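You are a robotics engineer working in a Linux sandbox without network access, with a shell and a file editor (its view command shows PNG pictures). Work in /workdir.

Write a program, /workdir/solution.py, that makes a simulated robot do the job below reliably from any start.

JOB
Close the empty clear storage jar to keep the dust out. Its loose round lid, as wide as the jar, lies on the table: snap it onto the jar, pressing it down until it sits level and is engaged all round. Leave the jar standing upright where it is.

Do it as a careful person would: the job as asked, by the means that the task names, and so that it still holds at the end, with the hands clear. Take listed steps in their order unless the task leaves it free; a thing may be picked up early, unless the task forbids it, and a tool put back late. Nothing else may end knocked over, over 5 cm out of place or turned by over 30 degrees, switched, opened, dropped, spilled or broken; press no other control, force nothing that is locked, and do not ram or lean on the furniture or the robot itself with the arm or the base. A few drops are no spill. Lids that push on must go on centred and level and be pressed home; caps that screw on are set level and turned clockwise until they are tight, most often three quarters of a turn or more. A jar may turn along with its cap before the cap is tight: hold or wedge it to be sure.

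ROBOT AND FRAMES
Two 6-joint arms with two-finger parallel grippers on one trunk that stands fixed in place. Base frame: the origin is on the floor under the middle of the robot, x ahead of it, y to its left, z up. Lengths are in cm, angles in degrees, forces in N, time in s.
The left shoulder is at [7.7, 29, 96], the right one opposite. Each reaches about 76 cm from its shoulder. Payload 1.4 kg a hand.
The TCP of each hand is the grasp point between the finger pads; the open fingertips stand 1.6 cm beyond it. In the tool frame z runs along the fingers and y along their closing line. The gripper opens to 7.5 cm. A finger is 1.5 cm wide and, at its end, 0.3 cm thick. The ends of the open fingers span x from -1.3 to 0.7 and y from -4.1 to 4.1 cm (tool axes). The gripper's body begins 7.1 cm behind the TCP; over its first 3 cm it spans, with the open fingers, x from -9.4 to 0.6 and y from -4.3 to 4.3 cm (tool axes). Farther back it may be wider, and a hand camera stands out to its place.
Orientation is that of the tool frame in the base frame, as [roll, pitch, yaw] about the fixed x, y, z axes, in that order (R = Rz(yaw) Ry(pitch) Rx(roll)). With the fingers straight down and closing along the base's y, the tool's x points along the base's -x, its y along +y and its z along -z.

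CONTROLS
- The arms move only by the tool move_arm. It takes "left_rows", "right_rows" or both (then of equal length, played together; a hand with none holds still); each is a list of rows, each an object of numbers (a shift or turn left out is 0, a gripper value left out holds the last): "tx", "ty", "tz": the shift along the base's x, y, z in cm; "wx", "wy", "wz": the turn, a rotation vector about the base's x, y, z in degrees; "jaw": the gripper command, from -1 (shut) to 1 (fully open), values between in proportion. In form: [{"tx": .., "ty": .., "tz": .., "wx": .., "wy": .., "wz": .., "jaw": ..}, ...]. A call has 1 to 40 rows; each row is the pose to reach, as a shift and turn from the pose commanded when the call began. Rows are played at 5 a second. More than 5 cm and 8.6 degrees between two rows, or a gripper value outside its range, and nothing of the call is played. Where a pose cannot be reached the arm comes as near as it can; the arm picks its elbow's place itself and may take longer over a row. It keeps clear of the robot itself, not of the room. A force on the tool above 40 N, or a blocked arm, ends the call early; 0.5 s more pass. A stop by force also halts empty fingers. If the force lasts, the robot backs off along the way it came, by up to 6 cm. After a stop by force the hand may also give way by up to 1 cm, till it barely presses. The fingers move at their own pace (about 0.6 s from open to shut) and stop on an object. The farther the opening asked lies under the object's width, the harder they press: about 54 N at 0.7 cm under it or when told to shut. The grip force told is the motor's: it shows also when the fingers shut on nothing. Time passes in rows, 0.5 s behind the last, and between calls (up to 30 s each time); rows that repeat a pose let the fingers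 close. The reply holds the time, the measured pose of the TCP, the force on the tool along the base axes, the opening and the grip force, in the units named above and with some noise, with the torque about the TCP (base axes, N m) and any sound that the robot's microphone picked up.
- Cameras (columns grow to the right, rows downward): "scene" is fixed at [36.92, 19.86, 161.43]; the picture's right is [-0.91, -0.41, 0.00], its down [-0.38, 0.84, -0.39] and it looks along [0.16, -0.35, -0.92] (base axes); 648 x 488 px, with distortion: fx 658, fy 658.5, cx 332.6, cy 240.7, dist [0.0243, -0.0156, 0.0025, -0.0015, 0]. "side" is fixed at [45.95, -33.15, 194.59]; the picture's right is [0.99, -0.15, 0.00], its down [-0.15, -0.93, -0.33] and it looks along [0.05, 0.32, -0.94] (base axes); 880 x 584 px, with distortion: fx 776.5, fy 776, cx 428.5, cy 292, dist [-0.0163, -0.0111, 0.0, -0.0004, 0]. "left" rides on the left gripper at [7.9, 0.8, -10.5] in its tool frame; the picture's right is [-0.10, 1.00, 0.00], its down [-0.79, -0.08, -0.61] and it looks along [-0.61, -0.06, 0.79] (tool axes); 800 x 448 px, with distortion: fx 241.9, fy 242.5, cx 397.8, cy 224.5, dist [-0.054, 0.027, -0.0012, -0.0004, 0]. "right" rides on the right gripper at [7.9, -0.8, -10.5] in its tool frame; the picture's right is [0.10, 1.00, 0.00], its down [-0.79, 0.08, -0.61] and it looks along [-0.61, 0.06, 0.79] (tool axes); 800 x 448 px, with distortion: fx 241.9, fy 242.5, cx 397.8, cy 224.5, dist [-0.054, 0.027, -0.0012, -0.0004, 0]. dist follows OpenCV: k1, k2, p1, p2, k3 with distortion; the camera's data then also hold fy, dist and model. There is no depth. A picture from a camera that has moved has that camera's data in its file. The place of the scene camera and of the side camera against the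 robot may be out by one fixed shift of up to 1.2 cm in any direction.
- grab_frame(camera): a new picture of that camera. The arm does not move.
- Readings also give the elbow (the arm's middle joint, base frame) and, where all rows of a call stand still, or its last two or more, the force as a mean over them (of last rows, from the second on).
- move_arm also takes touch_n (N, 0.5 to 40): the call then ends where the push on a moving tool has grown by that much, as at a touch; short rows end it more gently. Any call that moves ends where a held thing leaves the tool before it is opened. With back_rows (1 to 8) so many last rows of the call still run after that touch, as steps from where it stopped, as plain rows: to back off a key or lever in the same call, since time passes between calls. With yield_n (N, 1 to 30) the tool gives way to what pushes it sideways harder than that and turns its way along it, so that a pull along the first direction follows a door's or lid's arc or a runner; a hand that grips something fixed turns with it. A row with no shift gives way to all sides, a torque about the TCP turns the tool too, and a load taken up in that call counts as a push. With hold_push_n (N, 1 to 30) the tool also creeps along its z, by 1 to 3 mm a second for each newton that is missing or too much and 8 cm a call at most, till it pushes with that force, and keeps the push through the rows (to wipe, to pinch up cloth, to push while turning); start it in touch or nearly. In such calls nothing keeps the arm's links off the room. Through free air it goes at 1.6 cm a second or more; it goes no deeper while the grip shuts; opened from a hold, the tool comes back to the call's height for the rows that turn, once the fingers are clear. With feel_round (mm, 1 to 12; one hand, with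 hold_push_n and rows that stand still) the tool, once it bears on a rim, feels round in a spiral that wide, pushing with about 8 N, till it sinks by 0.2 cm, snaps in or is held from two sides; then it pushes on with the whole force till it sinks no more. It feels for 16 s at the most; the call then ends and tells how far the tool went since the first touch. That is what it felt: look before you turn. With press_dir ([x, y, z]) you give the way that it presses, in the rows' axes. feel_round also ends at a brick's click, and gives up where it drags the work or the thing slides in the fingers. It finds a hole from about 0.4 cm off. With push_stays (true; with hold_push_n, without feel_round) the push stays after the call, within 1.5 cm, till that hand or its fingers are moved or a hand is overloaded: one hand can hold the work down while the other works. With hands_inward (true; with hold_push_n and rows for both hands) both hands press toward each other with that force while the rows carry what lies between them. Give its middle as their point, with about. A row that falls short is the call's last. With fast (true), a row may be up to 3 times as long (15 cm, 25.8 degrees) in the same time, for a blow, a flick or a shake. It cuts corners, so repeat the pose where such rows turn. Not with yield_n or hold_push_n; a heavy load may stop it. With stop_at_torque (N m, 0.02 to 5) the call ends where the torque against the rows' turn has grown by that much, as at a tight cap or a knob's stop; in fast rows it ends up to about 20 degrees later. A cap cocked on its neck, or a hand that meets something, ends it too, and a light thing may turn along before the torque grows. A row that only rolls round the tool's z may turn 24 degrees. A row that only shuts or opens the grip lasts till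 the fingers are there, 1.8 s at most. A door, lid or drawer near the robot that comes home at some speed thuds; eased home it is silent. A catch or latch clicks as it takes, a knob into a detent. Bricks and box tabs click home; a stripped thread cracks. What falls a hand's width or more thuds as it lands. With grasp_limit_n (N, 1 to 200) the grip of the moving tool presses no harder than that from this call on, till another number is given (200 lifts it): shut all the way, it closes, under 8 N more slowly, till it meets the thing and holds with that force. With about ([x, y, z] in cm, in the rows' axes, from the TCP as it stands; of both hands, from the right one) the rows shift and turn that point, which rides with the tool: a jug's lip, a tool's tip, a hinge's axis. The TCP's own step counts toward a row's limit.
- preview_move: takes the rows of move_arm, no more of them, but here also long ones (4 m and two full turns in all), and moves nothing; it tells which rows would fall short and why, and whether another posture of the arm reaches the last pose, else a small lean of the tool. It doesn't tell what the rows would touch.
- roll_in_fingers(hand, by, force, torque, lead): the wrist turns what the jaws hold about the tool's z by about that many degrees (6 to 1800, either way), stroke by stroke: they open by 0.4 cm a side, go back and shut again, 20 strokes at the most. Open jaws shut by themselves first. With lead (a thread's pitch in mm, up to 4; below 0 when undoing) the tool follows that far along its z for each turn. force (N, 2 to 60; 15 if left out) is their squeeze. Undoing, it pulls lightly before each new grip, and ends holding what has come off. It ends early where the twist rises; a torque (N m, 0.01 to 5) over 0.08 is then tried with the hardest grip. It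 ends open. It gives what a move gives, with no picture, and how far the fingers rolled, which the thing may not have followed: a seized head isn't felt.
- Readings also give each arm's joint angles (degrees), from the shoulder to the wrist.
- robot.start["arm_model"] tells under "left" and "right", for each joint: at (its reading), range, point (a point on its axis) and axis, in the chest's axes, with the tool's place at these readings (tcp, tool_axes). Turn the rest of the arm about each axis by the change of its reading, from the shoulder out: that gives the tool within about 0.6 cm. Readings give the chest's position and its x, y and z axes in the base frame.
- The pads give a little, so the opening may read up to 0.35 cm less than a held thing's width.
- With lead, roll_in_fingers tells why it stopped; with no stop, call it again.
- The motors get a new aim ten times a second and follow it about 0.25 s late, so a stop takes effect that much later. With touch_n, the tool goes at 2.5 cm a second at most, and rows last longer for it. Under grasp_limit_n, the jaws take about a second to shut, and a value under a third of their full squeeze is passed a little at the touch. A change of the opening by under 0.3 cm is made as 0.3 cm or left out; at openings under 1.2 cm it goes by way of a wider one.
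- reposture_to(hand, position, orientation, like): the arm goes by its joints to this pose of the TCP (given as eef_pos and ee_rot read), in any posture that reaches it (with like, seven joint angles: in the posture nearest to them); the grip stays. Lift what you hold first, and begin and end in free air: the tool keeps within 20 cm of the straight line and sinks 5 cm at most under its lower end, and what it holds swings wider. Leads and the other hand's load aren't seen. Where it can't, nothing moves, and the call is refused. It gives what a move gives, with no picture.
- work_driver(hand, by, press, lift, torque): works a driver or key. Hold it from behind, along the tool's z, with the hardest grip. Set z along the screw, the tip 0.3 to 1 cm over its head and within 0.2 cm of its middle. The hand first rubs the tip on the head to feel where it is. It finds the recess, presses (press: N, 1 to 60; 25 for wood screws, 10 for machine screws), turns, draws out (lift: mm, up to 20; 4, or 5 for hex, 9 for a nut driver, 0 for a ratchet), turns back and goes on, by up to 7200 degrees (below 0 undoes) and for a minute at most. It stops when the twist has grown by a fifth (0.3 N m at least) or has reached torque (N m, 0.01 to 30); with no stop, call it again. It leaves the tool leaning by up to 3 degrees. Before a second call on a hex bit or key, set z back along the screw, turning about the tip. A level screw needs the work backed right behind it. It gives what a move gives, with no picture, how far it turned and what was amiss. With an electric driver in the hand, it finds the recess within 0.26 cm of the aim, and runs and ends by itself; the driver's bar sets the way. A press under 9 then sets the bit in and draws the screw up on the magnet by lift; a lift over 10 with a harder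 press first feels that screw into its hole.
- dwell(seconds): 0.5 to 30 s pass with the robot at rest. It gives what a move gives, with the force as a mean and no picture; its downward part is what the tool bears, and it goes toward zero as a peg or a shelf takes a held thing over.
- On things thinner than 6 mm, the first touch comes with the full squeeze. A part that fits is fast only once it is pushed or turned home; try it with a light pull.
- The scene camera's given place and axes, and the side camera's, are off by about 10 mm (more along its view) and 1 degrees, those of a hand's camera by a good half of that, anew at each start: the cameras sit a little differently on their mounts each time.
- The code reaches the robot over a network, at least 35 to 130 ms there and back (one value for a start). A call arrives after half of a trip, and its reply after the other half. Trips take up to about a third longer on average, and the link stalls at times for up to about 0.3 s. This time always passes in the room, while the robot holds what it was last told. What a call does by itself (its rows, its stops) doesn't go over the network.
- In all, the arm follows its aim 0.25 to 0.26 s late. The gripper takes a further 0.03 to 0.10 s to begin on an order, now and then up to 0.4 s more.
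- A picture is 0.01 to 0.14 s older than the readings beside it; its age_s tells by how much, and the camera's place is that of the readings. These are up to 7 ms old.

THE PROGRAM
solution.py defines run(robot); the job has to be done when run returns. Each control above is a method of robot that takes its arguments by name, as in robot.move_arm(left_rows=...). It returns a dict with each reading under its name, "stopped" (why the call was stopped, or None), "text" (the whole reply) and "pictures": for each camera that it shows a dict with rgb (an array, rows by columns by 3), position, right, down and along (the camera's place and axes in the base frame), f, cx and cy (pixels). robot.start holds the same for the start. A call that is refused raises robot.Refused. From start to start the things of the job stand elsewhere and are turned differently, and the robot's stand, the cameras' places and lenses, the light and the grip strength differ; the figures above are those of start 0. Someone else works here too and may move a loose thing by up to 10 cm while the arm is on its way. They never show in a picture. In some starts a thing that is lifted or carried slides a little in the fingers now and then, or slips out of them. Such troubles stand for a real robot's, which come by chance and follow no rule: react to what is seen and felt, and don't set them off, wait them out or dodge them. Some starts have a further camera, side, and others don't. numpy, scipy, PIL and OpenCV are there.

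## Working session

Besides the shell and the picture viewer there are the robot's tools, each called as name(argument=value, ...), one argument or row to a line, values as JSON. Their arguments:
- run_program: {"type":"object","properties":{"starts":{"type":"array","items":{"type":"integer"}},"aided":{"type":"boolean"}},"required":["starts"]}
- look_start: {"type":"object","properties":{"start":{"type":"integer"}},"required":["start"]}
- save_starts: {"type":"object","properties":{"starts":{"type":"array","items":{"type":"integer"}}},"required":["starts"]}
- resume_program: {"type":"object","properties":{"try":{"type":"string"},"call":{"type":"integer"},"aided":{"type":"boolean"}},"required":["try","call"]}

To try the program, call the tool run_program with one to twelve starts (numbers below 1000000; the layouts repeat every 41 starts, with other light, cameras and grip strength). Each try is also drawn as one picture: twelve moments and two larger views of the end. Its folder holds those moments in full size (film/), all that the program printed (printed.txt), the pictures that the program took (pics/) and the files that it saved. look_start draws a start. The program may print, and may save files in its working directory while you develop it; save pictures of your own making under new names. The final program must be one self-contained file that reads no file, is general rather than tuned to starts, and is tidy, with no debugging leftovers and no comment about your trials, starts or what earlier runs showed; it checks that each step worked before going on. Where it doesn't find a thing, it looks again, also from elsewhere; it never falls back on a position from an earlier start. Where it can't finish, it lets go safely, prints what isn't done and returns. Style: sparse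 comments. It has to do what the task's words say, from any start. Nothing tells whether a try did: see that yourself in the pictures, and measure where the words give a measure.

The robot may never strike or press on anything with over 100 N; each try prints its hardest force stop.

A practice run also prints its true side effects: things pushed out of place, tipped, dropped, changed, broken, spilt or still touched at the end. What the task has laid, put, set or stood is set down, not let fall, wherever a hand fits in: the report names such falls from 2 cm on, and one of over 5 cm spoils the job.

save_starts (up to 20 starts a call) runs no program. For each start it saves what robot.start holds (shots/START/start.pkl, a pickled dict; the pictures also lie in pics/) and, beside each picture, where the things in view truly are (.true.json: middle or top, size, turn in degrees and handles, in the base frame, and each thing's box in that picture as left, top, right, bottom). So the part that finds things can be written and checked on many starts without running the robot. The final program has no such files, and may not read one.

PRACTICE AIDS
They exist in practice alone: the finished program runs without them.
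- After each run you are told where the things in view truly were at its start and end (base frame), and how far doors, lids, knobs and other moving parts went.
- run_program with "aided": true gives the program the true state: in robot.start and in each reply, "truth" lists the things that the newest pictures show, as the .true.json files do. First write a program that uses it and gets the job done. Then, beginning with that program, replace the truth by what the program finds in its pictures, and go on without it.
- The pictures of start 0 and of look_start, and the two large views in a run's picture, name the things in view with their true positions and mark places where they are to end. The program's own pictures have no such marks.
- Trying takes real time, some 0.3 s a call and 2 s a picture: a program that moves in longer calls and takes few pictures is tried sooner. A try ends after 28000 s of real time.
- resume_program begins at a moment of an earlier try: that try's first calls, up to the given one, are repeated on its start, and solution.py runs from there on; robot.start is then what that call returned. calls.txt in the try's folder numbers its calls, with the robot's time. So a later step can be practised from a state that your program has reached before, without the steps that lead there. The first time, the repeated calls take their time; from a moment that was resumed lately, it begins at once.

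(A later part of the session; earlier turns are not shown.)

```bash
cd /workdir && cat part3.py
```

```text
RIM = TABLE + JAR_HEIGHT
SAFE_HEIGHT = RIM + 5.5
LID_TOP = TABLE + DISC + PLUG
SEATED_TOP = RIM + 1.1
MOST_LEAN = 50.0  # beyond it the hand's camera comes down to the table
# Points on the open hand and the lid in it (tool frame).
HULL = np.concatenate([np.linspace(a, b, 6) * [1, side, 1] for side in (-1, 1) for a, b in (
    ([0.7, 4.1, 1.6], [2, 7, -5]), ([-1.3, 4.1, 1.6], [-3, 7, -5]), ([2, 7, -5], [3, 5, -14]),
    ([-3, 7, -5], [-9.4, 4.3, -7.1]), ([-9.4, 4.3, -7.1], [-9.4, 0, -7.1]), ([-9.4, 4.3, -7.1], [-8, 4.3, -22]),
    ([3, 5, -14], [0, 4.3, -24]), ([9.5, 2.5, -10], [3, 2.5, -12]), ([2, 0, 2], [2, 3.5, 0]),
    ([-2, 0, 4], [-2, 3.5, 2]))])


def hand_at(top, yaw, lean, below=1.15):
    """TCP that puts the fingertips just beyond the lid's middle and so far below its top."""
    return top + 0.35 * heading(yaw) - below * UP - pose(yaw, lean) @ TIP


def yaw_and_lean(orientation):
    side = orientation[:, 1]
    yaw = np.degrees(np.arctan2(-side[0], side[1]))
    return yaw, np.degrees(np.arctan2(orientation[:, 2] @ heading(yaw), -orientation[2, 2]))


def agreed(findings):
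    """The mean of the findings that lie near the most certain one."""
    if not findings:
        return None
    best = max(findings, key=lambda finding: finding[0])[1]
    return np.mean([place for _, place in findings if apart(place, best) < 6], 0)


class Job:
    def __init__(self, robot):
        self.robot, self.sounds = robot, []
        self.arms = [Arm(robot, side, self.sounds) for side in ("right", "left")]
        self.fixed = [name for name in ("side", "scene") if name in robot.start["pictures"]]
        self.lid = self.jar = None
        self.table_views = []
        self.closer = None
        self.on_jar = False
        self.presses = 0
        self.aim = np.zeros(3)

    # Finding the things and a way to them

    def survey(self, views):
        lids, jars, self.table_views = [], [], []
        for view in views:
            top, _, share = search_lid(view, WORKSPACE + (LID_TOP - TABLE) * UP, 45, tilt_spread=3)
            note('   lid', top, share)
            if share > 0.55:
                top = view.pos + (top - view.pos) * (view.pos[2] - LID_TOP) / (view.pos[2] - top[2])
                lids.append((share, top))
                self.table_views.append((view, top))
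            foot, score = search_jar(view, WORKSPACE, (22, 36))
            note('   jar', foot, score)
            if score > 0.48:
                jars.append((score, foot))
        self.lid, self.jar = agreed(lids), agreed(jars)
        self.table_views = [(view, top - self.lid) for view, top in self.table_views if apart(top, self.lid) < 6]
        note('survey', self.lid, self.jar)
        return bool(lids and jars)

    def find_things(self):
        if self.survey([View(self.robot.grab_frame(camera=name)["pictures"][name]) for name in self.fixed]):
            return
        for arm in self.arms:
            self.park(arm)
        views = [View(self.robot.grab_frame(camera=name)["pictures"][name]) for name in self.fixed]
        for arm in self.arms:
            if self.survey(views):
                return
            arm.move([44, 0.4 * arm.base[1], 99], pose(0, 12), step=4, jaw=1)
            views.append(arm.look())
            self.park(arm)
        if not self.survey(views):
            raise Setback(f"the {'lid' if self.lid is None else 'jar'} is not found")

    def clearance(self, p, orientation):
        points = p + HULL @ orientation.T
        beside = np.maximum(apart(points, self.jar) - RADIUS, 0)
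        return np.hypot(beside, np.maximum(points[:, 2] - RIM, 0)).min()

    def grasp_way(self, arm, top, lean, most=MOST_LEAN, least_room=1.2):
        """Best (merit, yaw, lean) for the hand at a lid on the table, or None."""
        best = None
        for aside in (0, 8, -8, 16, -16, 24, -24, 32, -32):
            yaw = arm.yaw_to(top) + aside
            needed = max(lean, arm.least_lean(hand_at(top, yaw, 45) + 0.5 * heading(yaw), aside))
            if needed > most:
                continue
            p = hand_at(top, yaw, needed)
            room = min(self.clearance(p + h * (UP - 0.4 * heading(yaw)), pose(yaw, needed)) for h in (0, 3, 7))
            merit = min(room, 4) - 0.04 * abs(aside) - 0.1 * max(0, needed - 42)
            if room > least_room and (best is None or merit > best[0]):
                best = merit, yaw, needed
            if room > 4:
                break
        return best

    def free_spots(self):
        spots = grid(np.array([self.lid[0] - 4, 0, LID_TOP]), (14, 20), 2.0)
        patch = grid((TABLE - LID_TOP) * UP, 6, 1.0)
        patch = patch[apart(patch, np.zeros(3)) < 5.8]
        free = np.zeros(len(spots), bool)
        for view, shift in self.table_views:
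            points = spots[:, None] + patch
            uv = view.project(points + shift)
            bare = (sample(view.bare, uv) > 0.5) | (apart(points, self.lid) < RADIUS + 1.5)
            free |= (bare & view.inside(uv)).mean(1) > 0.97
        return spots[free]

    def relay_spot(self, giver, taker):
        """Best (merit, spot, giver's lean) for leaving the lid to the other arm, or None."""
        best = None
        for spot in self.free_spots():
            take = self.grasp_way(taker, spot, self.carry_lean(taker))
            give = take and self.grasp_way(giver, spot, 36)
            if give:
                merit = min(take[0], give[0]) + 0.2 * (take[0] + give[0]) - 0.03 * apart(spot, self.lid)
                if best is None or merit > best[0]:
                    best = merit, spot, give[2]
        return best

    def jar_lean(self, arm):
        return arm.least_lean(self.jar + (JAR_HEIGHT + 2) * UP)

    def carry_lean(self, arm):
        return float(np.clip(self.jar_lean(arm) + 2, 34, 47))

    def plan(self):
        """The arm that is to close the jar, and the spot and lean for passing the lid to it, if needed."""
        routes = []
        for closer, other in (self.arms, self.arms[::-1]):
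            if self.jar_lean(closer) > 72:
                continue
            strain = max(0, self.jar_lean(closer) - 46)
            direct = self.grasp_way(closer, self.lid, self.carry_lean(closer), MOST_LEAN + 5, least_room=0)
            if direct:
                steep = max(0, direct[2] - MOST_LEAN)
                routes.append((strain + steep * abs(direct[1]) / 6 + 5 * max(0, 0.8 - direct[0]), closer, None))
            if (not direct or steep) and self.grasp_way(other, self.lid, 36, MOST_LEAN + 5, least_room=0):
                relay = self.relay_spot(other, closer)
                if relay:
                    routes.append((strain + 7 - min(relay[0], 3), closer, relay[1:]))
        note('routes', [(round(float(c), 1), a.side, r) for c, a, r in routes])
        if not routes:
            raise Setback("no arm reaches both the lid and the jar")
        return min(routes, key=lambda route: route[0])[1:]

    # Moving about

    def above(self, arm, p, orientation):
        yaw, lean = yaw_and_lean(orientation)
        high = np.r_[p[:2], max(SAFE_HEIGHT + arm.height_error, p[2])] - 2.5 * heading(yaw)
        return high, arm.reaching(high, yaw, lean)

    def travel(self, arm, p, orientation):
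        """Straight there, or over the top where the jar is in the way."""
        twist = turn_of(orientation @ arm.tool.T)
        room = [self.clearance(arm.p + t * (p - arm.p) - arm.height_error * UP, turn(t * twist) @ arm.tool)
                for t in np.linspace(0, 1, 25)]
        waypoints = []
        if min(room) < min(3, room[0] - 0.3, room[-1] - 0.3):
            waypoints = [self.above(arm, place, turned) for place, turned in ((arm.p, arm.tool), (p, orientation))
                         if place[2] < SAFE_HEIGHT + arm.height_error - 1]
        arm.follow(waypoints + [(p, orientation)])

    def park(self, arm):
        home = np.array([30, arm.base[1], 100.0])
        if apart(arm.p, home) > 8:
            high, orientation = self.above(arm, arm.p, arm.tool)
            arm.follow([(high, orientation), (home, pose(0, 10))], step=4)

    # The lid on the table

    def see_lid(self, arm, view, reach):
        """The lid as this hand sees it; lying flat, it also shows the hand which way is up."""
        expected = self.lid + arm.height_error * UP
        top, normal, share = search_lid(view, expected, reach)
        if reach < 10:
            top, normal, share = max((top, normal, share), follow_lid(view, expected, UP), key=lambda fit: fit[2])
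        note('see_lid', arm.side, top, normal, share)
        if share < 0.55 or angle(normal, UP) > 13:
            raise Setback("the lid is not seen lying flat where it was")
        top = arm.level(view, normal, top)
        arm.height_error = top[2] - LID_TOP
        self.lid = np.r_[top[:2], LID_TOP]
        return top

    def approach_lid(self, arm):
        for back in (14, 11, 17, 8):
            yaw = np.clip(arm.yaw_to(self.lid), -20, 20)
            p = np.r_[self.lid[:2], SAFE_HEIGHT] - back * heading(yaw)
            self.travel(arm, p, arm.reaching(p, yaw, 22))
            view = arm.look()
            if not arm.calibrated:
                arm.calibrate(view)
            top = self.see_lid(arm, view, 16)
            foot, score = search_jar(view, self.jar + arm.height_error * UP, 12)
            note('jar from lid', foot, score, self.jar)
            if score > 0.5:
                self.jar = np.r_[foot[:2], TABLE]
            if arm.calibrated:
                return top
        raise Setback(f"the {arm.side} camera does not show the fingertips")

    def pick(self, arm, lean):
        top = self.approach_lid(arm)
        for rise, reach in ((7, 5), (2.4, 2)):
            way = self.grasp_way(arm, self.lid, lean, MOST_LEAN + 6, least_room=0.3)
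            if way is None:
                raise Setback("there is no way to the lid")
            _, yaw, needed = way
            p = hand_at(top, yaw, needed) + rise * (UP - 0.4 * heading(yaw))
            self.travel(arm, p, arm.reaching(p, yaw, needed))
            top = self.see_lid(arm, arm.look(), reach)
        p, orientation = hand_at(top, yaw, needed) + 1.5 * UP - 0.3 * heading(yaw), pose(yaw, needed)
        arm.move(p, orientation, step=1)
        arm.settle(p, orientation, tolerance=0.2, tries=1)
        top = self.see_lid(arm, arm.look(), 1)
        self.grasp(arm, top, UP, hand_at(top, yaw, needed), orientation)

    def grasp(self, arm, top, normal, p, orientation):
        arm.move(p, orientation, step=0.6)
        arm.settle(p, orientation, tolerance=0.2, tries=2)
        note('at grasp', arm.p - p, 'lean', yaw_and_lean(orientation)[1], 'skew', turn_of(arm.skew))
        arm.grip(-1, force=25)
        note('width', arm.width)
        if not arm.grips_lid:
            raise Setback("the lid is not in the fingers")
        arm.lid, self.on_jar = (arm.tool.T @ (top - arm.p), arm.tool.T @ normal), False
        arm.move(arm.p + 3 * UP - heading(yaw_and_lean(orientation)[0]), step=1)
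        self.see_held_lid(arm, arm.look())

    def see_held_lid(self, arm, view):
        top, normal, share = follow_lid(view, arm.p + arm.tool @ arm.lid[0], arm.tool @ arm.lid[1])
        if share < 0.7:
            top, normal, share = max((top, normal, share), follow_lid(view, top, normal),
                                     follow_lid(view, top + 0.5 * normal, normal), key=lambda fit: fit[2])
        note('held', arm.tool.T @ (top - arm.p), arm.tool.T @ normal, share)
        if share < 0.5 or not arm.grips_lid:
            raise Setback("the lid is not seen in the fingers")
        arm.lid = arm.tool.T @ (top - arm.p), arm.tool.T @ normal

    def hand_for_lid(self, arm, top, normal, yaw):
        """The hand's pose that brings the held lid to top, facing along normal."""
        orientation = pose(yaw, 45)
        orientation = swing(orientation @ arm.lid[1], normal) @ orientation
        return top - orientation @ arm.lid[0], orientation

    def set_down(self, arm, spot):
        way = self.grasp_way(arm, spot, min(MOST_LEAN, yaw_and_lean(arm.tool)[1]), MOST_LEAN + 8, least_room=0)
        yaw, top = way[1] if way else arm.yaw_to(spot), spot + arm.height_error * UP
        p, orientation = self.hand_for_lid(arm, top, UP, yaw)
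        self.travel(arm, p + 2.5 * UP, orientation)
        with contextlib.suppress(Setback):
            self.see_held_lid(arm, arm.look())
        p, orientation = self.hand_for_lid(arm, top, UP, yaw)
        arm.move(p - 0.3 * UP, orientation, step=0.6)
        note('set down', arm.p - p)
        arm.grip(1)
        arm.lid, self.lid = None, spot
        arm.move(arm.p + 3 * UP - heading(yaw), step=1)

    def fetch(self):
        """Ends with the lid in the hand that is to close the jar."""
        self.find_things()
        self.closer, relay = self.plan()
        other = self.arms[self.closer is self.arms[0]]
        if relay:
            self.park(self.closer)
            self.pick(other, relay[1])
            self.set_down(other, relay[0])
            self.see_lid(other, other.look(), 3)
        self.park(other)
        self.pick(self.closer, self.carry_lean(self.closer))

    # The lid on the jar

    def tilted(self, arm, rim, tilt, ahead, dip):
        """The hand's pose with the lid's near edge low, its plug so far ahead of the mouth's near wall and dipped in.
        The tilt grows where the arm would not reach."""
        yaw = arm.yaw_to(rim)
        forward = heading(yaw)
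        for slant in np.radians(np.arange(tilt, 32, 0.5)):
            normal = np.cos(slant) * UP - np.sin(slant) * forward
            uphill = np.sin(slant) * UP + np.cos(slant) * forward
            lowest = rim + (ahead - PLUG_RADIUS) * forward - dip * UP
            p, orientation = self.hand_for_lid(arm, lowest + (DISC + PLUG) * normal + PLUG_RADIUS * uphill, normal, yaw)
            if arm.least_lean(p) <= yaw_and_lean(orientation)[1]:
                return p, orientation
        raise Setback("the jar is out of reach")

    def find_jar(self, arm):
        rim = self.jar + (JAR_HEIGHT + arm.height_error + 0.1) * UP
        arm.follow([self.above(arm, arm.p, arm.tool)])
        for ahead, aside in ((-13, 0), (-22, 0), (-16, 8), (-16, -8)):
            self.travel(arm, *self.tilted(arm, rim + aside * heading(arm.yaw_to(rim) + 90), 0, ahead, -7))
            view = arm.look()
            self.see_held_lid(arm, view)
            foot, score = search_jar(view, rim - JAR_HEIGHT * UP, 13)
            found, length = fit_jar(view, foot + JAR_HEIGHT * UP, 1.0)
            note('find_jar', foot, score, found, length)
            if score > 0.45 and length > 2:
                self.jar = np.r_[found[:2], TABLE]
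                return found
        raise Setback("the jar is not in sight")

    def see_jar(self, arm, rim, reach):
        view = arm.look()
        self.see_held_lid(arm, view)
        found, length = fit_jar(view, rim, reach)
        note('see_jar', found, length)
        check(self, arm, found)
        return found, length

    def put_on(self, arm):
        rim = self.find_jar(arm)
        self.travel(arm, *self.tilted(arm, rim, 0, -3.5, -4.5))
        rim, length = self.see_jar(arm, rim, 1.5)
        if length < 2:
            raise Setback("the jar is no longer where it was")
        tilt = np.clip(68 - angle(arm.lid[1], -UP), 7, 18)
        arm.move(*self.tilted(arm, rim + self.aim, tilt, 0.3, -1.6), step=1.5)
        found, length = self.see_jar(arm, rim, 0.8)
        if length > 1.5:
            rim = found
        arm.move(*self.tilted(arm, rim + self.aim, tilt, 0.3, -0.7), step=0.5)
        for _ in range(5):
            arm.settle(*self.tilted(arm, rim + self.aim, tilt, 0.3, -0.7))
            found, length = self.see_jar(arm, rim, 0.6)
            if length < 0.8:
                raise Setback("the jar is no longer where it was")
            rim = rim + (found - rim) * min(1, length / 2)
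            if apart(self.tilted(arm, rim + self.aim, tilt, 0.3, -0.7)[0], arm.p) < 0.15:
                break
        self.jar = np.r_[rim[:2], TABLE]
        self.sounds.clear()
        arm.follow([self.tilted(arm, rim + self.aim, tilt, *stroke) for stroke in ((0.3, 0), (0.05, 1))], step=0.3)
        state(arm, 'held')
        arm.grip(1)
        arm.lid, self.on_jar, self.presses = None, True, 0
        arm.move(arm.p + 2 * UP - heading(arm.yaw_to(rim)), step=0.7)

    def inspect(self, arm):
        """Top and normal of the lid on the jar."""
        expected = self.jar + (SEATED_TOP - TABLE + arm.height_error) * UP
        yaw = arm.yaw_to(expected)
        for rise, back in ((4.5, 4.5), (8, 10)):
            p = expected + rise * UP - back * heading(yaw)
            arm.move(p, arm.reaching(p, yaw, 38), step=1.5)
            view = arm.look()
            top, normal, share = max(follow_lid(view, expected, UP), search_lid(view, expected, 13), key=lambda fit: fit[2])
            note('inspect', top - expected, np.degrees(normal[:2]), share); tell()
            if share > 0.55 and abs(top[2] - expected[2]) < 3:
                self.jar = np.r_[top[:2], TABLE]
                return top, normal
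        self.on_jar = False
        raise Setback("the lid is not on the jar")

    def take_off(self, arm, top, normal):
        """Lifts a lid that lies askew. Its high side stood out over the rim, so the next aim lies the other way."""
        self.aim = np.clip(self.aim + 0.17 * unit(normal * [1, 1, 0]), -0.3, 0.3)
        arm.height_error = top[2] - SEATED_TOP - 0.02 * angle(normal, UP)
        yaw = arm.yaw_to(top)
        lean = max(self.carry_lean(arm), arm.least_lean(hand_at(top, yaw, 55, 0.75) + 0.3 * heading(yaw)))
        arm.move(hand_at(top, yaw, lean, 0.75) + 2.5 * UP - 0.5 * heading(yaw), pose(yaw, lean), step=1, jaw=1)
        closer_look = follow_lid(arm.look(), top, normal)
        note('take off', closer_look[0] - top, closer_look[2], 'lean', lean)
        if closer_look[2] > 0.6:
            top, normal, _ = closer_look
        self.grasp(arm, top, normal, hand_at(top, yaw, lean, 0.75), pose(yaw, lean))

    def press(self, arm, top):
        """Shut fingertips on the lid's middle; the soft joints are wound up so that they push straight down."""
        force = min(14 + 3 * self.presses, 20)
        self.presses += 1
        yaw = arm.yaw_to(top)
        orientation = arm.reaching(top + 0.5 * UP - heading(yaw), yaw, 40)
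        p = top - orientation @ TIP
        arm.grip(-1, force=25)
        arm.follow([(p + 2 * UP, orientation)], step=1)
        arm.move(p + 0.3 * UP, orientation, step=0.4)
        note('press', arm.p - p, force)
        forces = np.r_[np.linspace(0, 2, 8), np.linspace(3, force, 12), [force] * 4, np.linspace(force, 0, 10)]
        arm.play(arm.q + forces[:, None] * arm.bearing(1.0))
        arm.move(p + 2.5 * UP - heading(yaw), orientation, step=1)

    @property
    def snapped(self):
        return self.sounds[-1:] == ["snap"]

    def close_jar(self):
        """Goes on from wherever the lid is; returns when it has snapped in and sits level."""
        if not self.on_jar:
            if not (self.closer and self.closer.lid):
                self.fetch()
            self.put_on(self.closer)
        while True:
            top, normal = self.inspect(self.closer)
            tilt = angle(normal, UP)
            if self.presses and self.snapped and tilt < 4:
                return
            if tilt > (3 if self.presses else 6) and not self.snapped or tilt > 6:
                self.take_off(self.closer, top, normal)
                raise Setback("the lid lay askew")
            if self.presses >= 3:
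                raise Setback("the lid does not snap in")
            self.press(self.closer, top)

    def regroup(self, keep_lid):
        """After a setback: a held lid is kept or set down, and empty hands are drawn back."""
        for arm in self.arms:
            arm.play([arm.q] * 2)
            if arm.lid and not arm.grips_lid:
                arm.lid = None
                self.on_jar = arm is self.closer and apart(arm.p, self.jar) < RADIUS + 1
            if arm.lid and not (keep_lid and arm is self.closer):
                self.set_down(arm, self.lid)
            if not arm.lid:
                if arm.width > 1:
                    arm.grip(1)
                if self.on_jar and arm is self.closer:
                    arm.follow([self.above(arm, arm.p, arm.tool)], step=1.5)
                else:
                    self.park(arm)
                arm.grip(1)


def close(robot):
    job = Job(robot)
    trouble, holding = None, 0
    for attempt in range(9):
        try:
            if attempt:
                holding = (holding + 1) % 3 if job.closer and job.closer.lid else 0
                job.regroup(keep_lid=holding > 0)
            job.close_jar()
            trouble = None
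            break
        except (Setback, robot.Refused) as setback:
            trouble = setback
            note('SETBACK', setback)
            print(f"Setback: {setback}.")
    for _ in range(3):
        with contextlib.suppress(Setback, robot.Refused):
            if trouble:
                job.on_jar = False
                job.regroup(keep_lid=False)
            for arm in job.arms:
                job.park(arm)
            break
    print(f"Not done: the jar is not closed, as {trouble}." if trouble else "The lid is snapped on and sits level.")
```

```bash
cd /workdir && cat dev.py exp.py build.sh; ls; ls runs | tail -30
```

```text
import pickle, traceback
np.set_printoptions(precision=2, suppress=True, linewidth=200)
NOTES = []
def note(*a):
    NOTES.append(f'[{len(REC.log)}] ' + ' '.join(f'{x:.2f}' if isinstance(x, float) else str(x) for x in a))
class Rec:
    """Records calls; replays the first `upto` of an earlier try."""
    def __init__(s, robot, old=None, upto=0):
        s.robot, s.log, s.old, s.upto, s.truth = robot, [], None, upto, {}
        s.Refused = getattr(robot, 'Refused', Exception)
        if old: s.start, s.old = pickle.load(open(f'/workdir/runs/{old}/log.pkl', 'rb'))
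        else: s.start = robot.start
    def __getattr__(s, name):
        def call(**kw):
            if len(s.log) < s.upto:
                e = s.old[len(s.log)]; assert e[0] == name, (len(s.log), e[0], name); r = e[2]
            else: r = getattr(s.robot, name)(**kw)
            s.log.append((name, kw, r))
            if r.get('heard'): note('HEARD', r['heard'])
            if r.get('stopped'): note('STOPPED', r['stopped'])
            if name == 'grab_frame':
                s.truth = {{'glass storage jar': 'jar'}.get(t['name'], t['name']): t for t in r.get('truth', [])}
            return r
        return call
    def finish(s):
        pickle.dump((s.start, s.log), open('log.pkl', 'wb'))
        open('notes.txt', 'w').write('\n'.join(NOTES) + '\n')
def check(job, arm, rim):
    t = REC.truth
    if 'jar' in t and 'lid' in t and arm.lid:
        mine = arm.p + arm.tool @ (arm.lid[0] - 0.89 * arm.lid[1]) - rim
        true = np.array(t['lid']['centre']) - t['jar']['centre'] - 5.75 * UP
        note('   check err', turn([0, 0, -arm.yaw_to(rim)]) @ (mine - true), 'tilt', angle(arm.tool @ arm.lid[1], UP), t['lid']['tilt'], 'lean', yaw_and_lean(arm.tool)[1])
def tell(tag=''):
    t = REC.truth
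    if 'jar' in t and 'lid' in t: note('   T', tag, 'lid-rim', np.array(t['lid']['centre']) - t['jar']['centre'] - 5.75 * UP, 'tilt', t['lid']['tilt'], 'jar', t['jar']['centre'], t['jar']['tilt'])
def state(arm, tag):
    if REC.truth: arm.look(); tell(tag)
def run(robot):
    global REC
    REC = Rec(robot, *RESUME)
    try: main(REC)
    except Exception: note(traceback.format_exc()[-700:])
    finally: REC.finish()
    print('\n'.join(n[:150] if 'Traceback' not in n else n for n in NOTES if any(k in n for k in SHOW)))
def true_rim(J, arm):
    v = arm.look(); J.see_held_lid(arm, v); t = REC.truth
    return arm.p + arm.tool @ (arm.lid[0] - 0.89 * arm.lid[1]) - (np.array(t['lid']['centre']) - t['jar']['centre'] - 5.75 * UP)
RESUME = ()
SHOW = ('HEARD', 'STOP', 'Traceback', 'inspect')
main = close
cat part1.py part2.py part3.py dev.py exp.py > solution.py
arm1.py
build.sh
crop.py
d1.py
d2.py
d3.py
d4.py
d5.py
d6.py
d7.py
d8.py
dd.py
dev.py
exp.py
geo.py
kin.py
lay.py
lib0.py
lids.pkl
m.png
mont.py
part1.py
part1_old.py
part2.py
part3.py
pics
replay.py
runs
shots
solution.py
start0
t1.py
t10.py
t11.py
t12.py
t13.py
t14.py
t15.py
t2.py
t3.py
t4.py
t5.py
t6.py
t7.py
t8.py
t9.py
vis0.py
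017_start3
017_start33
018_start1
019_start1
020_start10
020_start8
021_start11
021_start22
021_start33
021_start8
022_start10
022_start13
022_start15
022_start17
022_start18
022_start23
022_start24
022_start26
022_start30
022_start31
022_start38
022_start4
023_start16
023_start21
023_start30
023_start31
023_start33
023_start36
023_start39
023_start7
```

```bash
cd /workdir && for s in 16 7; do echo == $s; cut -c1-170 runs/023_start$s/notes.txt | head -90; done; ls runs/023_start16 runs/023_start16/pics | head -70
```

```text
== 16
[2]    lid [58.13 -5.   74.97] 0.99
[2]    jar [71.4  9.8 74. ] 0.72
[2]    lid [56.64 -4.81 72.08] 0.72
[2]    jar [71.1 11.5 74. ] 0.59
[2] survey [58.22 -4.05 75.78] [71.25 10.65 74.  ]
[2] routes [(6.0, 'left', None)]
[5] calibrate left [-0.25  0.07  1.14] 1.10
[5] see_lid left [60.07 -5.32 74.97] [-0.03 -0.06  1.  ] 0.89
[5] jar from lid [73.05  8.55 73.09] 0.56 [71.25 10.65 74.  ]
[7] see_lid left [59.61 -5.68 75.62] [ 0.02 -0.02  1.  ] 0.97
[9] see_lid left [59.78 -5.75 75.74] [-0.01  0.01  1.  ] 0.82
[12] see_lid left [59.64 -5.85 75.69] [-0.  0.  1.] 0.84
[13] at grasp [-0.11 -0.08  0.15] lean 47.00 skew [ 3.69  0.46 -1.6 ]
[14] width 6.82
[16] held [ 0.12 -0.01  0.46] [-0.72  0.02 -0.69] 0.79
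[19] held [ 0.07 -0.04  0.44] [-0.73  0.01 -0.68] 0.85
[19] find_jar [71.95  9.35 74.01] 0.53 [73.18  8.99 85.51] 3.80
[21] held [ 0.06 -0.05  0.45] [-0.73  0.01 -0.68] 0.90
[21] see_jar [72.49  9.51 85.51] 3.80
[21]    check err [ 0.03  0.11 -0.01] tilt 3.84 4 lean 50.80
[23] held [ 0.14 -0.04  0.42] [-0.72  0.01 -0.69] 0.85
[23] see_jar [72.49  9.51 85.51] 0.00
[23]    check err [ 0.13  0.13 -0.05] tilt 18.87 18 lean 64.86
[28] held [ 0.13 -0.03  0.43] [-0.72  0.01 -0.69] 0.87
[28] see_jar [72.7   9.57 85.51] 0.60
[28]    check err [-0.04  0.04  0.01] tilt 17.46 17 lean 63.45
[28] SETBACK the jar is no longer where it was
[35] held [ 0.08 -0.05  0.44] [-0.73  0.01 -0.68] 0.87
[35] find_jar [71.88  9.29 74.01] 0.57 [72.81  8.98 85.51] 3.60
[37] held [ 0.09 -0.05  0.42] [-0.73  0.   -0.68] 0.80
[37] see_jar [72.42  9.35 85.51] 4.40
[37]    check err [ 0.02  0.12 -0.03] tilt 2.88 3 lean 49.79
[39] held [ 0.13 -0.04  0.43] [-0.72  0.01 -0.69] 0.83
[39] see_jar [72.42  9.35 85.51] 0.00
[39]    check err [ 0.18  0.29 -0.09] tilt 18.56 18 lean 64.58
[44] held [ 0.15 -0.03  0.4 ] [-0.72  0.01 -0.69] 0.85
[44] see_jar [72.65  9.36 85.51] 0.40
[44]    check err [-0.04 -0.04 -0.07] tilt 17.80 17 lean 63.89
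[44] SETBACK the jar is no longer where it was
[51] held [ 0.05 -0.06  0.47] [-0.73  0.01 -0.68] 0.90
[51] find_jar [72.11  9.18 74.01] 0.52 [72.82  8.93 85.51] 4.30
[53] held [ 0.05 -0.06  0.48] [-0.73  0.01 -0.68] 0.86
[53] see_jar [72.41  9.37 85.51] 3.90
[53]    check err [ 0.13  0.12 -0.08] tilt 3.24 3 lean 50.08
[55] held [ 0.13 -0.05  0.42] [-0.72  0.01 -0.69] 0.82
[55] see_jar [72.41  9.37 85.51] 0.00
[55]    check err [ 0.15  0.18 -0.04] tilt 18.19 18 lean 64.32
[60] held [ 0.13 -0.03  0.44] [-0.72  0.01 -0.69] 0.84
[60] see_jar [72.66  9.5  85.51] 0.50
[60]    check err [ 0.   -0.   -0.08] tilt 17.86 17 lean 63.85
[60] SETBACK the jar is no longer where it was
[66] held [ 0.08 -0.03  0.51] [-0.72  0.01 -0.7 ] 0.78
[67] set down [-0.   -0.04  0.09]
[74]    lid [58.16 -5.16 74.76] 1.00
[74]    jar [71.4  9.8 74. ] 0.72
[74]    lid [56.71 -4.98 72.2 ] 0.72
[74]    jar [71.2 11.7 74. ] 0.60
[74] survey [58.24 -4.25 75.78] [71.3  10.75 74.  ]
[74] routes [(6.0, 'left', None)]
[76] see_lid left [59.7  -6.52 74.88] [-0.01  0.01  1.  ] 0.90
[76] jar from lid [73.6   8.85 72.91] 0.58 [71.3  10.75 74.  ]
[78] see_lid left [59.59 -5.95 75.62] [ 0.02 -0.02  1.  ] 0.96
[80] see_lid left [59.75 -6.04 75.69] [-0.01  0.01  1.  ] 0.81
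[83] see_lid left [59.74 -5.97 75.78] [-0.  0.  1.] 0.86
[84] at grasp [-0.13  0.03 -0.11] lean 47.00 skew [ 3.59  0.1  -1.65]
[85] width 6.78
[87] held [-0.11 -0.03  0.47] [-0.71  0.01 -0.7 ] 0.90
[90] held [-0.09 -0.04  0.36] [-0.73  0.   -0.69] 0.82
[90] find_jar [71.9   9.35 74.1 ] 0.56 [73.05  8.98 85.6 ] 4.80
[92] held [-0.1  -0.04  0.37] [-0.72  0.   -0.69] 0.82
[92] see_jar [72.5   9.39 85.6 ] 3.50
[92]    check err [-0.03  0.07 -0.16] tilt 4.78 5 lean 51.23
[94] held [-0.04 -0.04  0.36] [-0.71  0.   -0.7 ] 0.85
[94] see_jar [72.5   9.39 85.6 ] 0.00
[94]    check err [ 0.06  0.16 -0.18] tilt 18.95 18 lean 64.53
[99] held [-0.04 -0.02  0.37] [-0.71  0.01 -0.7 ] 0.88
[99] see_jar [72.76  9.53 85.6 ] 1.00
[99]    check err [-0.14 -0.   -0.14] tilt 17.44 16 lean 62.99
[103] held [-0.06 -0.03  0.39] [-0.71  0.   -0.7 ] 0.89
[103] see_jar [72.69  9.56 85.6 ] 0.60
[103]    check err [-0.05 -0.01 -0.09] tilt 18.22 17 lean 63.72
[103] SETBACK the jar is no longer where it was
[110] held [-0.08 -0.04  0.35] [-0.73  0.   -0.69] 0.87
[110] find_jar [72.35  9.28 74.1 ] 0.53 [73.14  8.99 85.6 ] 3.20
[112] held [-0.1  -0.05  0.38] [-0.73  0.   -0.69] 0.85
[112] see_jar [72.52  9.41 85.6 ] 4.00
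[112]    check err [ 0.    0.15 -0.23] tilt 4.22 4 lean 50.72
[114] held [-0.04 -0.04  0.37] [-0.71  0.   -0.7 ] 0.85
[114] see_jar [72.52  9.41 85.6 ] 0.00
[114]    check err [ 0.09  0.07 -0.2 ] tilt 18.76 18 lean 64.33
== 7
[2]    lid [63.78 -9.94 75.  ] 0.76
[2]    jar [56.7 11.7 74. ] 0.58
[2]    lid [ 63.1  -10.93  74.86] 0.74
[2]    jar [58.7 10.3 74. ] 0.51
[2] survey [ 63.48 -10.25  75.78] [57.7 11.  74. ]
[2] routes [(1.0, 'right', None), (4.0, 'left', (array([ 57.48, -10.  ,  75.78]), 36))]
[5] calibrate right [-0.26 -0.06  1.43] 1.38
[5] see_lid right [66.36 -9.   76.81] [-0.1  -0.04  0.99] 0.87
[5] jar from lid [58.7  12.5  73.31] 0.54 [57.7 11.  74. ]
[7] see_lid right [64.11 -9.15 77.35] [ 0.02 -0.01  1.  ] 0.93
[9] see_lid right [64.23 -9.05 77.39] [-0. -0.  1.] 0.86
[11] see_lid right [64.13 -8.98 77.39] [-0.01  0.    1.  ] 0.80
[12] at grasp [-0.05 -0.03 -0.08] lean 47.00 skew [ 1.    5.47 -0.85]
[13] width 6.89
[15] held [-0.18 -0.01  0.48] [-0.73  0.01 -0.68] 0.71
[18] held [-0.08  0.    0.39] [-0.72 -0.   -0.69] 0.76
[18] find_jar [57.5  12.5  75.71] 0.72 [57.92 12.67 87.21] 8.30
[20] held [-0.11  0.03  0.45] [-0.72 -0.01 -0.7 ] 0.69
[20] see_jar [57.54 12.96 87.21] 7.90
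[20]    check err [-0.26  0.15  0.2 ] tilt 0.39 1 lean 45.79
[22] held [-0.12  0.02  0.4 ] [-0.73 -0.01 -0.69] 0.75
[22] see_jar [56.92 12.72 87.21] 4.50
[22]    check err [-0.13 -0.04  0.81] tilt 16.57 16 lean 63.31
[27] held [-0.14  0.02  0.41] [-0.74 -0.01 -0.68] 0.81
[27] see_jar [57.01 12.6  87.21] 4.50
[27]    check err [-0.14 -0.06  0.79] tilt 16.76 17 lean 64.13
[29]    T held lid-rim [0.1  0.1  0.85] tilt 20 jar [57.6, 11.3, 79.8] 1
[33] inspect [0.92 0.62 0.22] [ -8.88 -10.28] 0.91
[33]    T  lid-rim [0.2  0.3  0.65] tilt 14 jar [57.7, 11.3, 79.7] 0
[35] take off [-0.22  0.    0.57] 0.89 lean 47.00
[38] at grasp [ 0.09  0.01 -0.17] lean 47.00 skew [ 1.    5.47 -0.85]
[39] width 6.91
[41] held [ 0.15 -0.01  0.62] [-0.54 -0.06 -0.84] 0.80
[41] SETBACK the lid lay askew
[48] held [0.13 0.   0.66] [-0.53 -0.06 -0.84] 0.85
[48] find_jar [57.63 12.32 75.66] 0.44 [58.08 12.73 87.16] 4.50
[50] held [0.21 0.01 0.63] [-0.54 -0.04 -0.84] 0.84
[50] find_jar [61.73  8.62 75.66] 0.22 [61.73  8.62 87.16] 0.00
[52] held [0.23 0.01 0.64] [-0.54 -0.05 -0.84] 0.73
[52] find_jar [57.63 12.52 75.66] 0.50 [57.81 12.71 87.16] 3.40
[54] held [0.2  0.01 0.62] [-0.53 -0.05 -0.84] 0.87
[54] see_jar [57.92 12.91 87.16] 10.00
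[54]    check err [-0.07  0.19  0.05] tilt 6.17 5 lean 38.58
[56] held [ 0.18 -0.01  0.63] [-0.54 -0.05 -0.84] 0.88
[56] see_jar [57.61 12.85 87.16] 6.70
[56]    check err [-0.04  0.08  0.5 ] tilt 16.88 16 lean 49.50
[61] held [ 0.18 -0.01  0.65] [-0.54 -0.05 -0.84] 0.80
[61] see_jar [57.53 12.96 87.16] 6.50
[61]    check err [-0.15  0.04  0.38] tilt 17.81 17 lean 50.47
[63] held [ 0.19 -0.    0.61] [-0.54 -0.05 -0.84] 0.81
[63] see_jar [57.42 12.95 87.16] 6.30
[63]    check err [-0.03  0.09  0.44] tilt 17.88 18 lean 50.69
[65]    T held lid-rim [-0.2  -0.3   1.25] tilt 18 jar [57.9, 11.4, 79.7] 0
[69] inspect [0.65 0.04 0.04] [-0.   -0.03] 0.93
[69]    T  lid-rim [0.   0.   0.35] tilt 0 jar [57.9, 11.4, 79.7] 0
[72] HEARD snap
[72] STOPPED stopped in row 4 (right hand): the force on the tool passed its limit at 40 N (the readings are from after the stop); the commanded pose is now the measured 
[72] SETBACK the right arm was stopped: stopped in row 4 (right hand): the force on the tool passed its limit at 40 N (the readings are from after the stop); the commande
[80] inspect [0.53 0.36 0.25] [-0.07  0.1 ] 0.97
[80]    T  lid-rim [0.1  0.   0.35] tilt 0 jar [58.2, 11.7, 79.7] 0
runs/023_start16:
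calls.txt
film
film.png
log.pkl
notes.txt
pics
printed.txt
solution.py

runs/023_start16/pics:
000_left.json
000_left.png
000_right.json
000_right.png
000_scene.json
000_scene.png
000_side.json
000_side.png
001_side.json
001_side.png
002_scene.json
002_scene.png
006_left.json
006_left.png
008_left.json
008_left.png
010_left.json
010_left.png
014_left.json
014_left.png
019_left.json
019_left.png
022_left.json
022_left.png
025_left.json
025_left.png
027_left.json
027_left.png
033_left.json
033_left.png
042_left.json
042_left.png
044_left.json
044_left.png
047_left.json
047_left.png
053_left.json
053_left.png
061_left.json
061_left.png
064_left.json
064_left.png
066_left.json
066_left.png
072_left.json
072_left.png
080_left.json
080_left.png
089_side.json
089_side.png
090_scene.json
090_scene.png
092_left.json
092_left.png
095_left.json
095_left.png
097_left.json
097_left.png
100_left.json
```

```bash
cd /workdir && cat dd.py d2.py d3.py replay.py mont.py crop.py
```

```text
import pickle,glob,numpy as np
import solution as S
def load(pat='runs/02[12]_*'):
    for f in sorted(glob.glob(pat+'/data.pkl')):
        D=pickle.load(open(f,'rb'))
        if not D: continue
        st,log=pickle.load(open(f.replace('data','log'),'rb'))
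        for d in D: d['pic']=list(log[d['call']][2]['pictures'].values())[0]
        yield f[9:-9],D
def view(d):
    p=dict(d['pic']);p['position']=d['pos'];p['right'],p['down'],p['along']=d['axes'].T
    return S.View(p)
from dd import *
import sys
S.WALL_BIAS,S.WALL_SPREAD=map(float,sys.argv[1:3])
E=[]
for name,D in load():
    R=S.turn([0,0,-D[0]['yaw']]);out=name.ljust(8);rim=D[0]['prior']+0.1*S.UP;e=[];z=rim[2]
    for d,reach in zip(D[:5],(1,1.5,1,.6,.6)):
        v=view(d)
        if d['tag']=='far':
            foot,sc=S.search_jar(v,rim-11.5*S.UP,12);rim=foot+11.5*S.UP
        r,L=S.fit_jar(v,rim,reach)
        if L>0.5: rim=r
        out+=f" |{(R@(r-d['rim']))[:2]} {L:.1f}";e.append(R@(r-d['rim']))
    if len(sys.argv)<4: print(out)
    E.append(e)
print(np.mean(E,0)[:,0],np.std(E,0)[:,0],np.std(E,0)[:,1])
from dd import *
import cv2,sys
rows=[]
for tagi in (1,4):
  ims=[]
  for name,D in load():
    d=D[tagi];v=view(d);rim=d['rim'];e=v.pos-rim
    f=np.arctan2(e[1],e[0]);sp=np.arccos(3.5/np.hypot(*e[:2]))
    for s in (1,-1):
        o=S.radial(np.array(f+s*sp));r=np.linspace(2.6,4.1,60)[::s];h=np.linspace(0.8,-10,330)
        P=rim+o*r[None,:,None]+S.UP*h[:,None,None];uv=v.project(P).astype(np.float32)
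        im=cv2.remap(v.rgb/v.table*190,uv,None,cv2.INTER_LINEAR);im=np.clip((im-30)*1.4,0,255).astype(np.uint8)[...,::-1].copy()
        c=np.abs(r-3.5).argmin();im[:8,c]=(0,0,255);im[-8:,c]=(0,0,255);im[24,:6]=(0,0,255);ims.append(im)
    ims.append(np.zeros((330,5,3),np.uint8))
  rows.append(np.hstack(ims))
cv2.imwrite('m.png',np.vstack(rows))
# replay.py run [upto]: runs solution.py on the logged replies and prints its notes
import sys,pickle,types
import solution as S
run=sys.argv[1];st,log=pickle.load(open(f'runs/{run}/log.pkl','rb'))
S.REC=S.Rec(types.SimpleNamespace(),run,int(sys.argv[2]) if len(sys.argv)>2 else len(log))
try: S.main(S.REC)
except Exception as e: S.note('END',repr(e))
print('\n'.join(n[:190] for n in S.NOTES))
import sys,cv2,numpy as np,glob
# usage: mont.py out cols scale files...   (hand pictures are turned upright)
out,cols,sc=sys.argv[1],int(sys.argv[2]),float(sys.argv[3])
ims=[]
for f in sys.argv[4:]:
    im=cv2.imread(f)
    if 'left' in f or 'right' in f: im=im[::-1,::-1].copy()
    im=cv2.resize(im,(int(800*sc),int(448*sc)),interpolation=cv2.INTER_AREA if sc<1 else cv2.INTER_CUBIC)
    cv2.putText(im,f.split('/')[-1][:-4],(5,18),0,0.6,(0,255,255),2);ims.append(im)
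while len(ims)%cols: ims.append(np.zeros_like(ims[0]))
cv2.imwrite(out,np.vstack([np.hstack(ims[i:i+cols]) for i in range(0,len(ims),cols)]))
import sys,cv2,numpy as np
# crop.py out cols scale  file:x:y:w:h ...  (coordinates in the upright picture)
out,cols,S=sys.argv[1],int(sys.argv[2]),float(sys.argv[3]);ims=[]
for a in sys.argv[4:]:
    f,x,y,w,h=a.split(':');x,y,w,h=map(int,(x,y,w,h));im=cv2.imread(f)
    if 'left' in f or 'right' in f: im=im[::-1,::-1].copy()
    im=cv2.resize(cv2.getRectSubPix(im,(w,h),(x,y)),None,fx=S,fy=S,interpolation=cv2.INTER_CUBIC)
    cv2.putText(im,f.split('/')[-1][:-4],(5,18),0,0.6,(0,255,255),2);ims.append(im)
while len(ims)%cols: ims.append(np.zeros_like(ims[0]))
cv2.imwrite(out,np.vstack([np.hstack(ims[i:i+cols]) for i in range(0,len(ims),cols)]))
```

```bash
cd /workdir && python mont.py m.png 2 1 runs/023_start16/pics/0{22,25,27,33}_left.png && ls runs/023_start39/pics/*.png | head -24 | xargs -n1 basename | tr '\n' ' '; cut -c1-150 runs/023_start39/notes.txt | head -32
```

```text
000_left.png 000_right.png 000_scene.png 000_side.png 001_side.png 002_scene.png 006_right.png 008_right.png 010_right.png 013_right.png 015_right.png 020_right.png 022_right.png 027_right.png 031_left.png 034_left.png 036_left.png 039_left.png 045_left.png 049_left.png 051_left.png 054_left.png 060_left.png 068_left.png [2]    lid [ 66.44 -10.33  72.18] 0.83
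[2]    jar [69.3  3.8 74. ] 0.85
[2]    lid [ 63.06 -11.51  75.51] 1.00
[2]    jar [67.8  2.6 74. ] 0.67
[2] survey [ 63.89 -10.64  75.78] [68.55  3.2  74.  ]
[2] routes [(14.0, 'right', None), (10.0, 'left', (array([ 59.89, -10.  ,  75.78]), 36))]
[5] calibrate right [-0.67 -1.   -0.85] 29.38
[5] see_lid right [ 63.38 -10.63  74.31] [ 0.01 -0.01  1.  ] 0.84
[5] jar from lid [68.05  2.9  72.64] 0.39 [68.55  3.2  74.  ]
[7] calibrate right [0.06 0.31 1.54] 1.48
[7] see_lid right [ 64.63 -10.24  74.3 ] [ 0.01 -0.    1.  ] 0.83
[7] jar from lid [69.65  3.8  72.62] 0.48 [68.55  3.2  74.  ]
[9] see_lid right [ 64.74 -10.2   74.9 ] [-0.    0.01  1.  ] 0.89
[11] see_lid right [64.62 -9.87 75.07] [-0.  0.  1.] 0.81
[13] see_lid right [64.63 -9.87 75.07] [0. 0. 1.] 0.79
[14] at grasp [ 0.   -0.06 -0.16] lean 36.00 skew [-0.06 -1.07  0.27]
[15] width 6.87
[17] held [0.05 0.04 0.22] [-0.59 -0.   -0.81] 0.73
[19] held [0.07 0.04 0.2 ] [-0.58 -0.   -0.81] 0.69
[20] set down [0.16 0.09 0.04]
[23] see_lid right [60.07 -9.96 74.99] [ 0. -0.  1.] 0.85
[26] calibrate left [ 0.27 -0.58  0.62] 1.43
[26] see_lid left [60.06 -8.88 74.05] [0.04 0.01 1.  ] 0.89
[26] jar from lid [68.85  6.1  72.75] 0.68 [68.55  3.2  74.  ]
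[28] see_lid left [ 60.15 -10.1   75.03] [0.04 0.03 1.  ] 0.94
[30] see_lid left [ 60.06 -10.04  75.06] [0.   0.01 1.  ] 0.84
[33] see_lid left [ 60.1  -10.18  75.12] [ 0.   -0.01  1.  ] 0.79
[35] at grasp [ 0.03  0.08 -0.02] lean 50.50 skew [-3.65 -2.39  3.01]
[36] width 6.87
[38] held [ 0.1  -0.06  0.43] [-0.74 -0.01 -0.67] 0.62
[41] held [ 0.   -0.11  0.44] [-0.76 -0.   -0.65] 0.74
[41] find_jar [69.35  5.   73.44] 0.57 [70.49  4.46 84.94] 7.40
```

View /workdir/m.png

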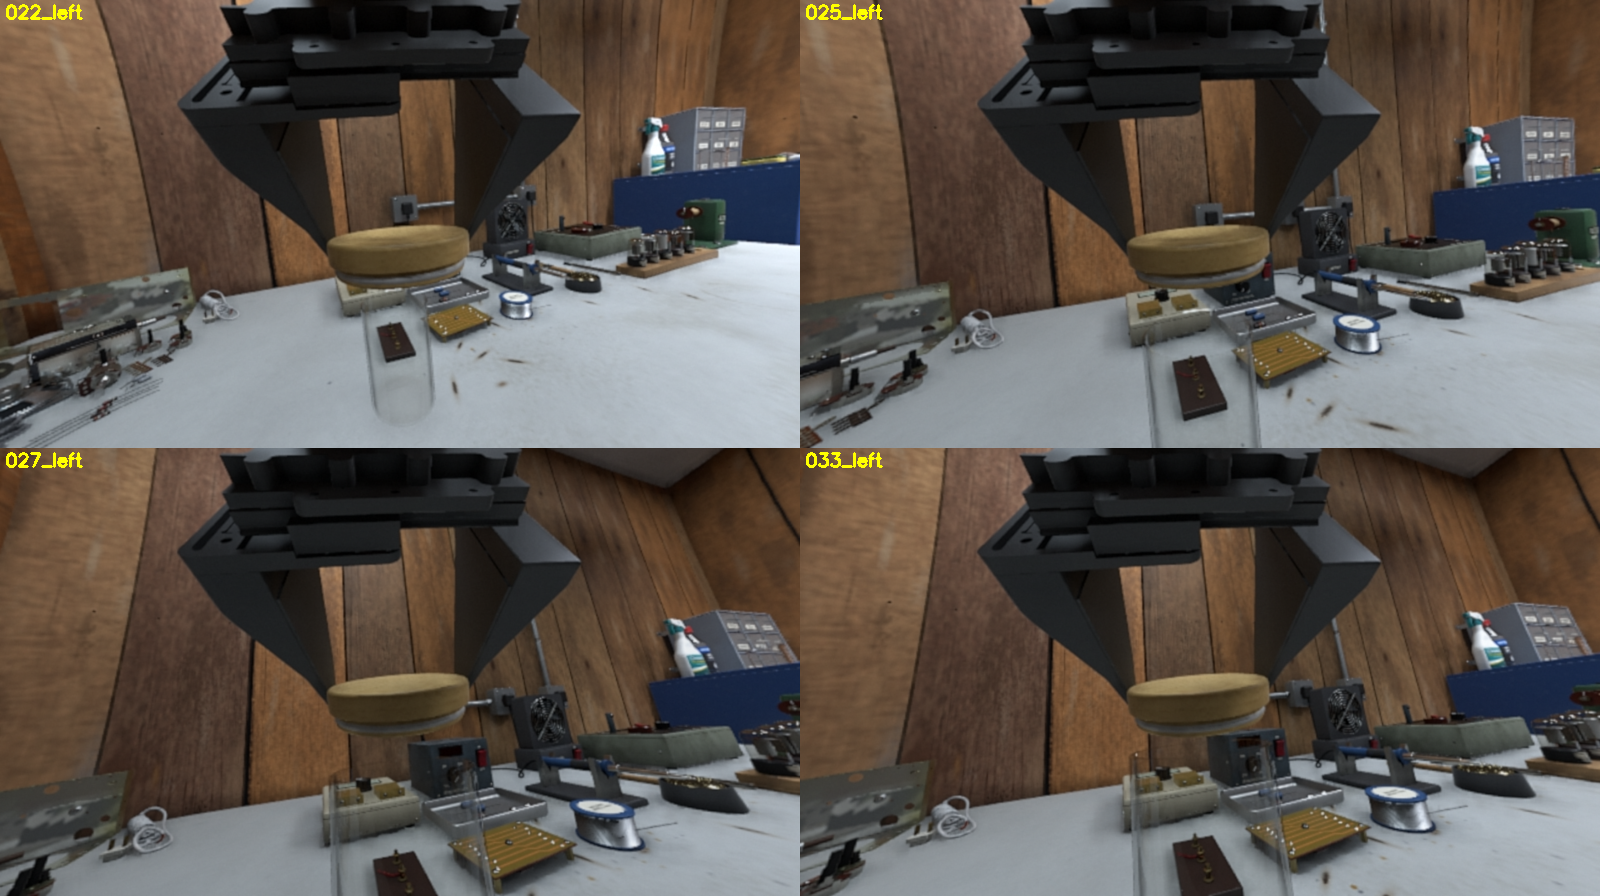

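```bash
cd /workdir && python crop.py m.png 2 3.4 runs/023_start16/pics/033_left.png:410:340:230:215 runs/023_start39/pics/060_left.png:400:340:230:215 runs/023_start7/pics/$(ls runs/023_start7/pics | grep png | sed -n 15p):400:340:230:215 runs/023_start30/pics/$(ls runs/023_start30/pics | grep png | sed -n 16p):400:340:230:215; cut -c1-150 runs/023_start39/notes.txt | sed -n 32,48p; ls runs/023_start7/pics | grep png | tr '\n' ' '; ls runs/023_start30/pics | grep png | tr '\n' ' '
```

```text
[41] find_jar [69.35  5.   73.44] 0.57 [70.49  4.46 84.94] 7.40
[43] held [ 0.08 -0.06  0.34] [-0.76  0.   -0.65] 0.84
[43] see_jar [69.59  3.62 84.94] 6.00
[43]    check err [-0.28 -0.23 -0.3 ] tilt 1.43 1 lean 51.08
[45] held [ 0.12 -0.04  0.28] [-0.76  0.01 -0.65] 0.71
[45] see_jar [69.93  3.17 84.94] 0.50
[45]    check err [-0.64  0.3  -0.27] tilt 18.00 17 lean 67.66
[50] held [ 0.11 -0.05  0.32] [-0.76  0.01 -0.65] 0.76
[50] see_jar [69.58  3.15 84.94] 0.60
[50]    check err [-0.27  0.24 -0.27] tilt 17.88 17 lean 67.22
[50] SETBACK the jar is no longer where it was
[57] held [ 0.14 -0.03  0.29] [-0.77 -0.   -0.64] 0.78
[57] find_jar [69.49  4.76 73.44] 0.61 [70.28  4.32 84.94] 7.50
[59] held [ 0.07 -0.07  0.38] [-0.76 -0.   -0.65] 0.76
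[59] see_jar [69.51  3.73 84.94] 5.00
[59]    check err [-0.13 -0.17 -0.21] tilt 1.44 1 lean 51.23
[61] held [ 0.13 -0.04  0.29] [-0.76  0.01 -0.65] 0.78
000_left.png 000_right.png 000_scene.png 000_side.png 001_side.png 002_scene.png 006_right.png 008_right.png 010_right.png 013_right.png 018_right.png 021_right.png 024_right.png 026_right.png 032_right.png 035_right.png 040_right.png 042_right.png 049_right.png 058_right.png 061_right.png 063_right.png 065_right.png 068_right.png 074_right.png 076_right.png 078_right.png 083_right.png 097_right.png 000_left.png 000_right.png 000_scene.png 000_side.png 001_side.png 002_scene.png 006_right.png 008_right.png 010_right.png 013_right.png 019_right.png 023_right.png 025_right.png 028_right.png 034_right.png 038_right.png 043_right.png 046_right.png 051_right.png 060_right.png 
```

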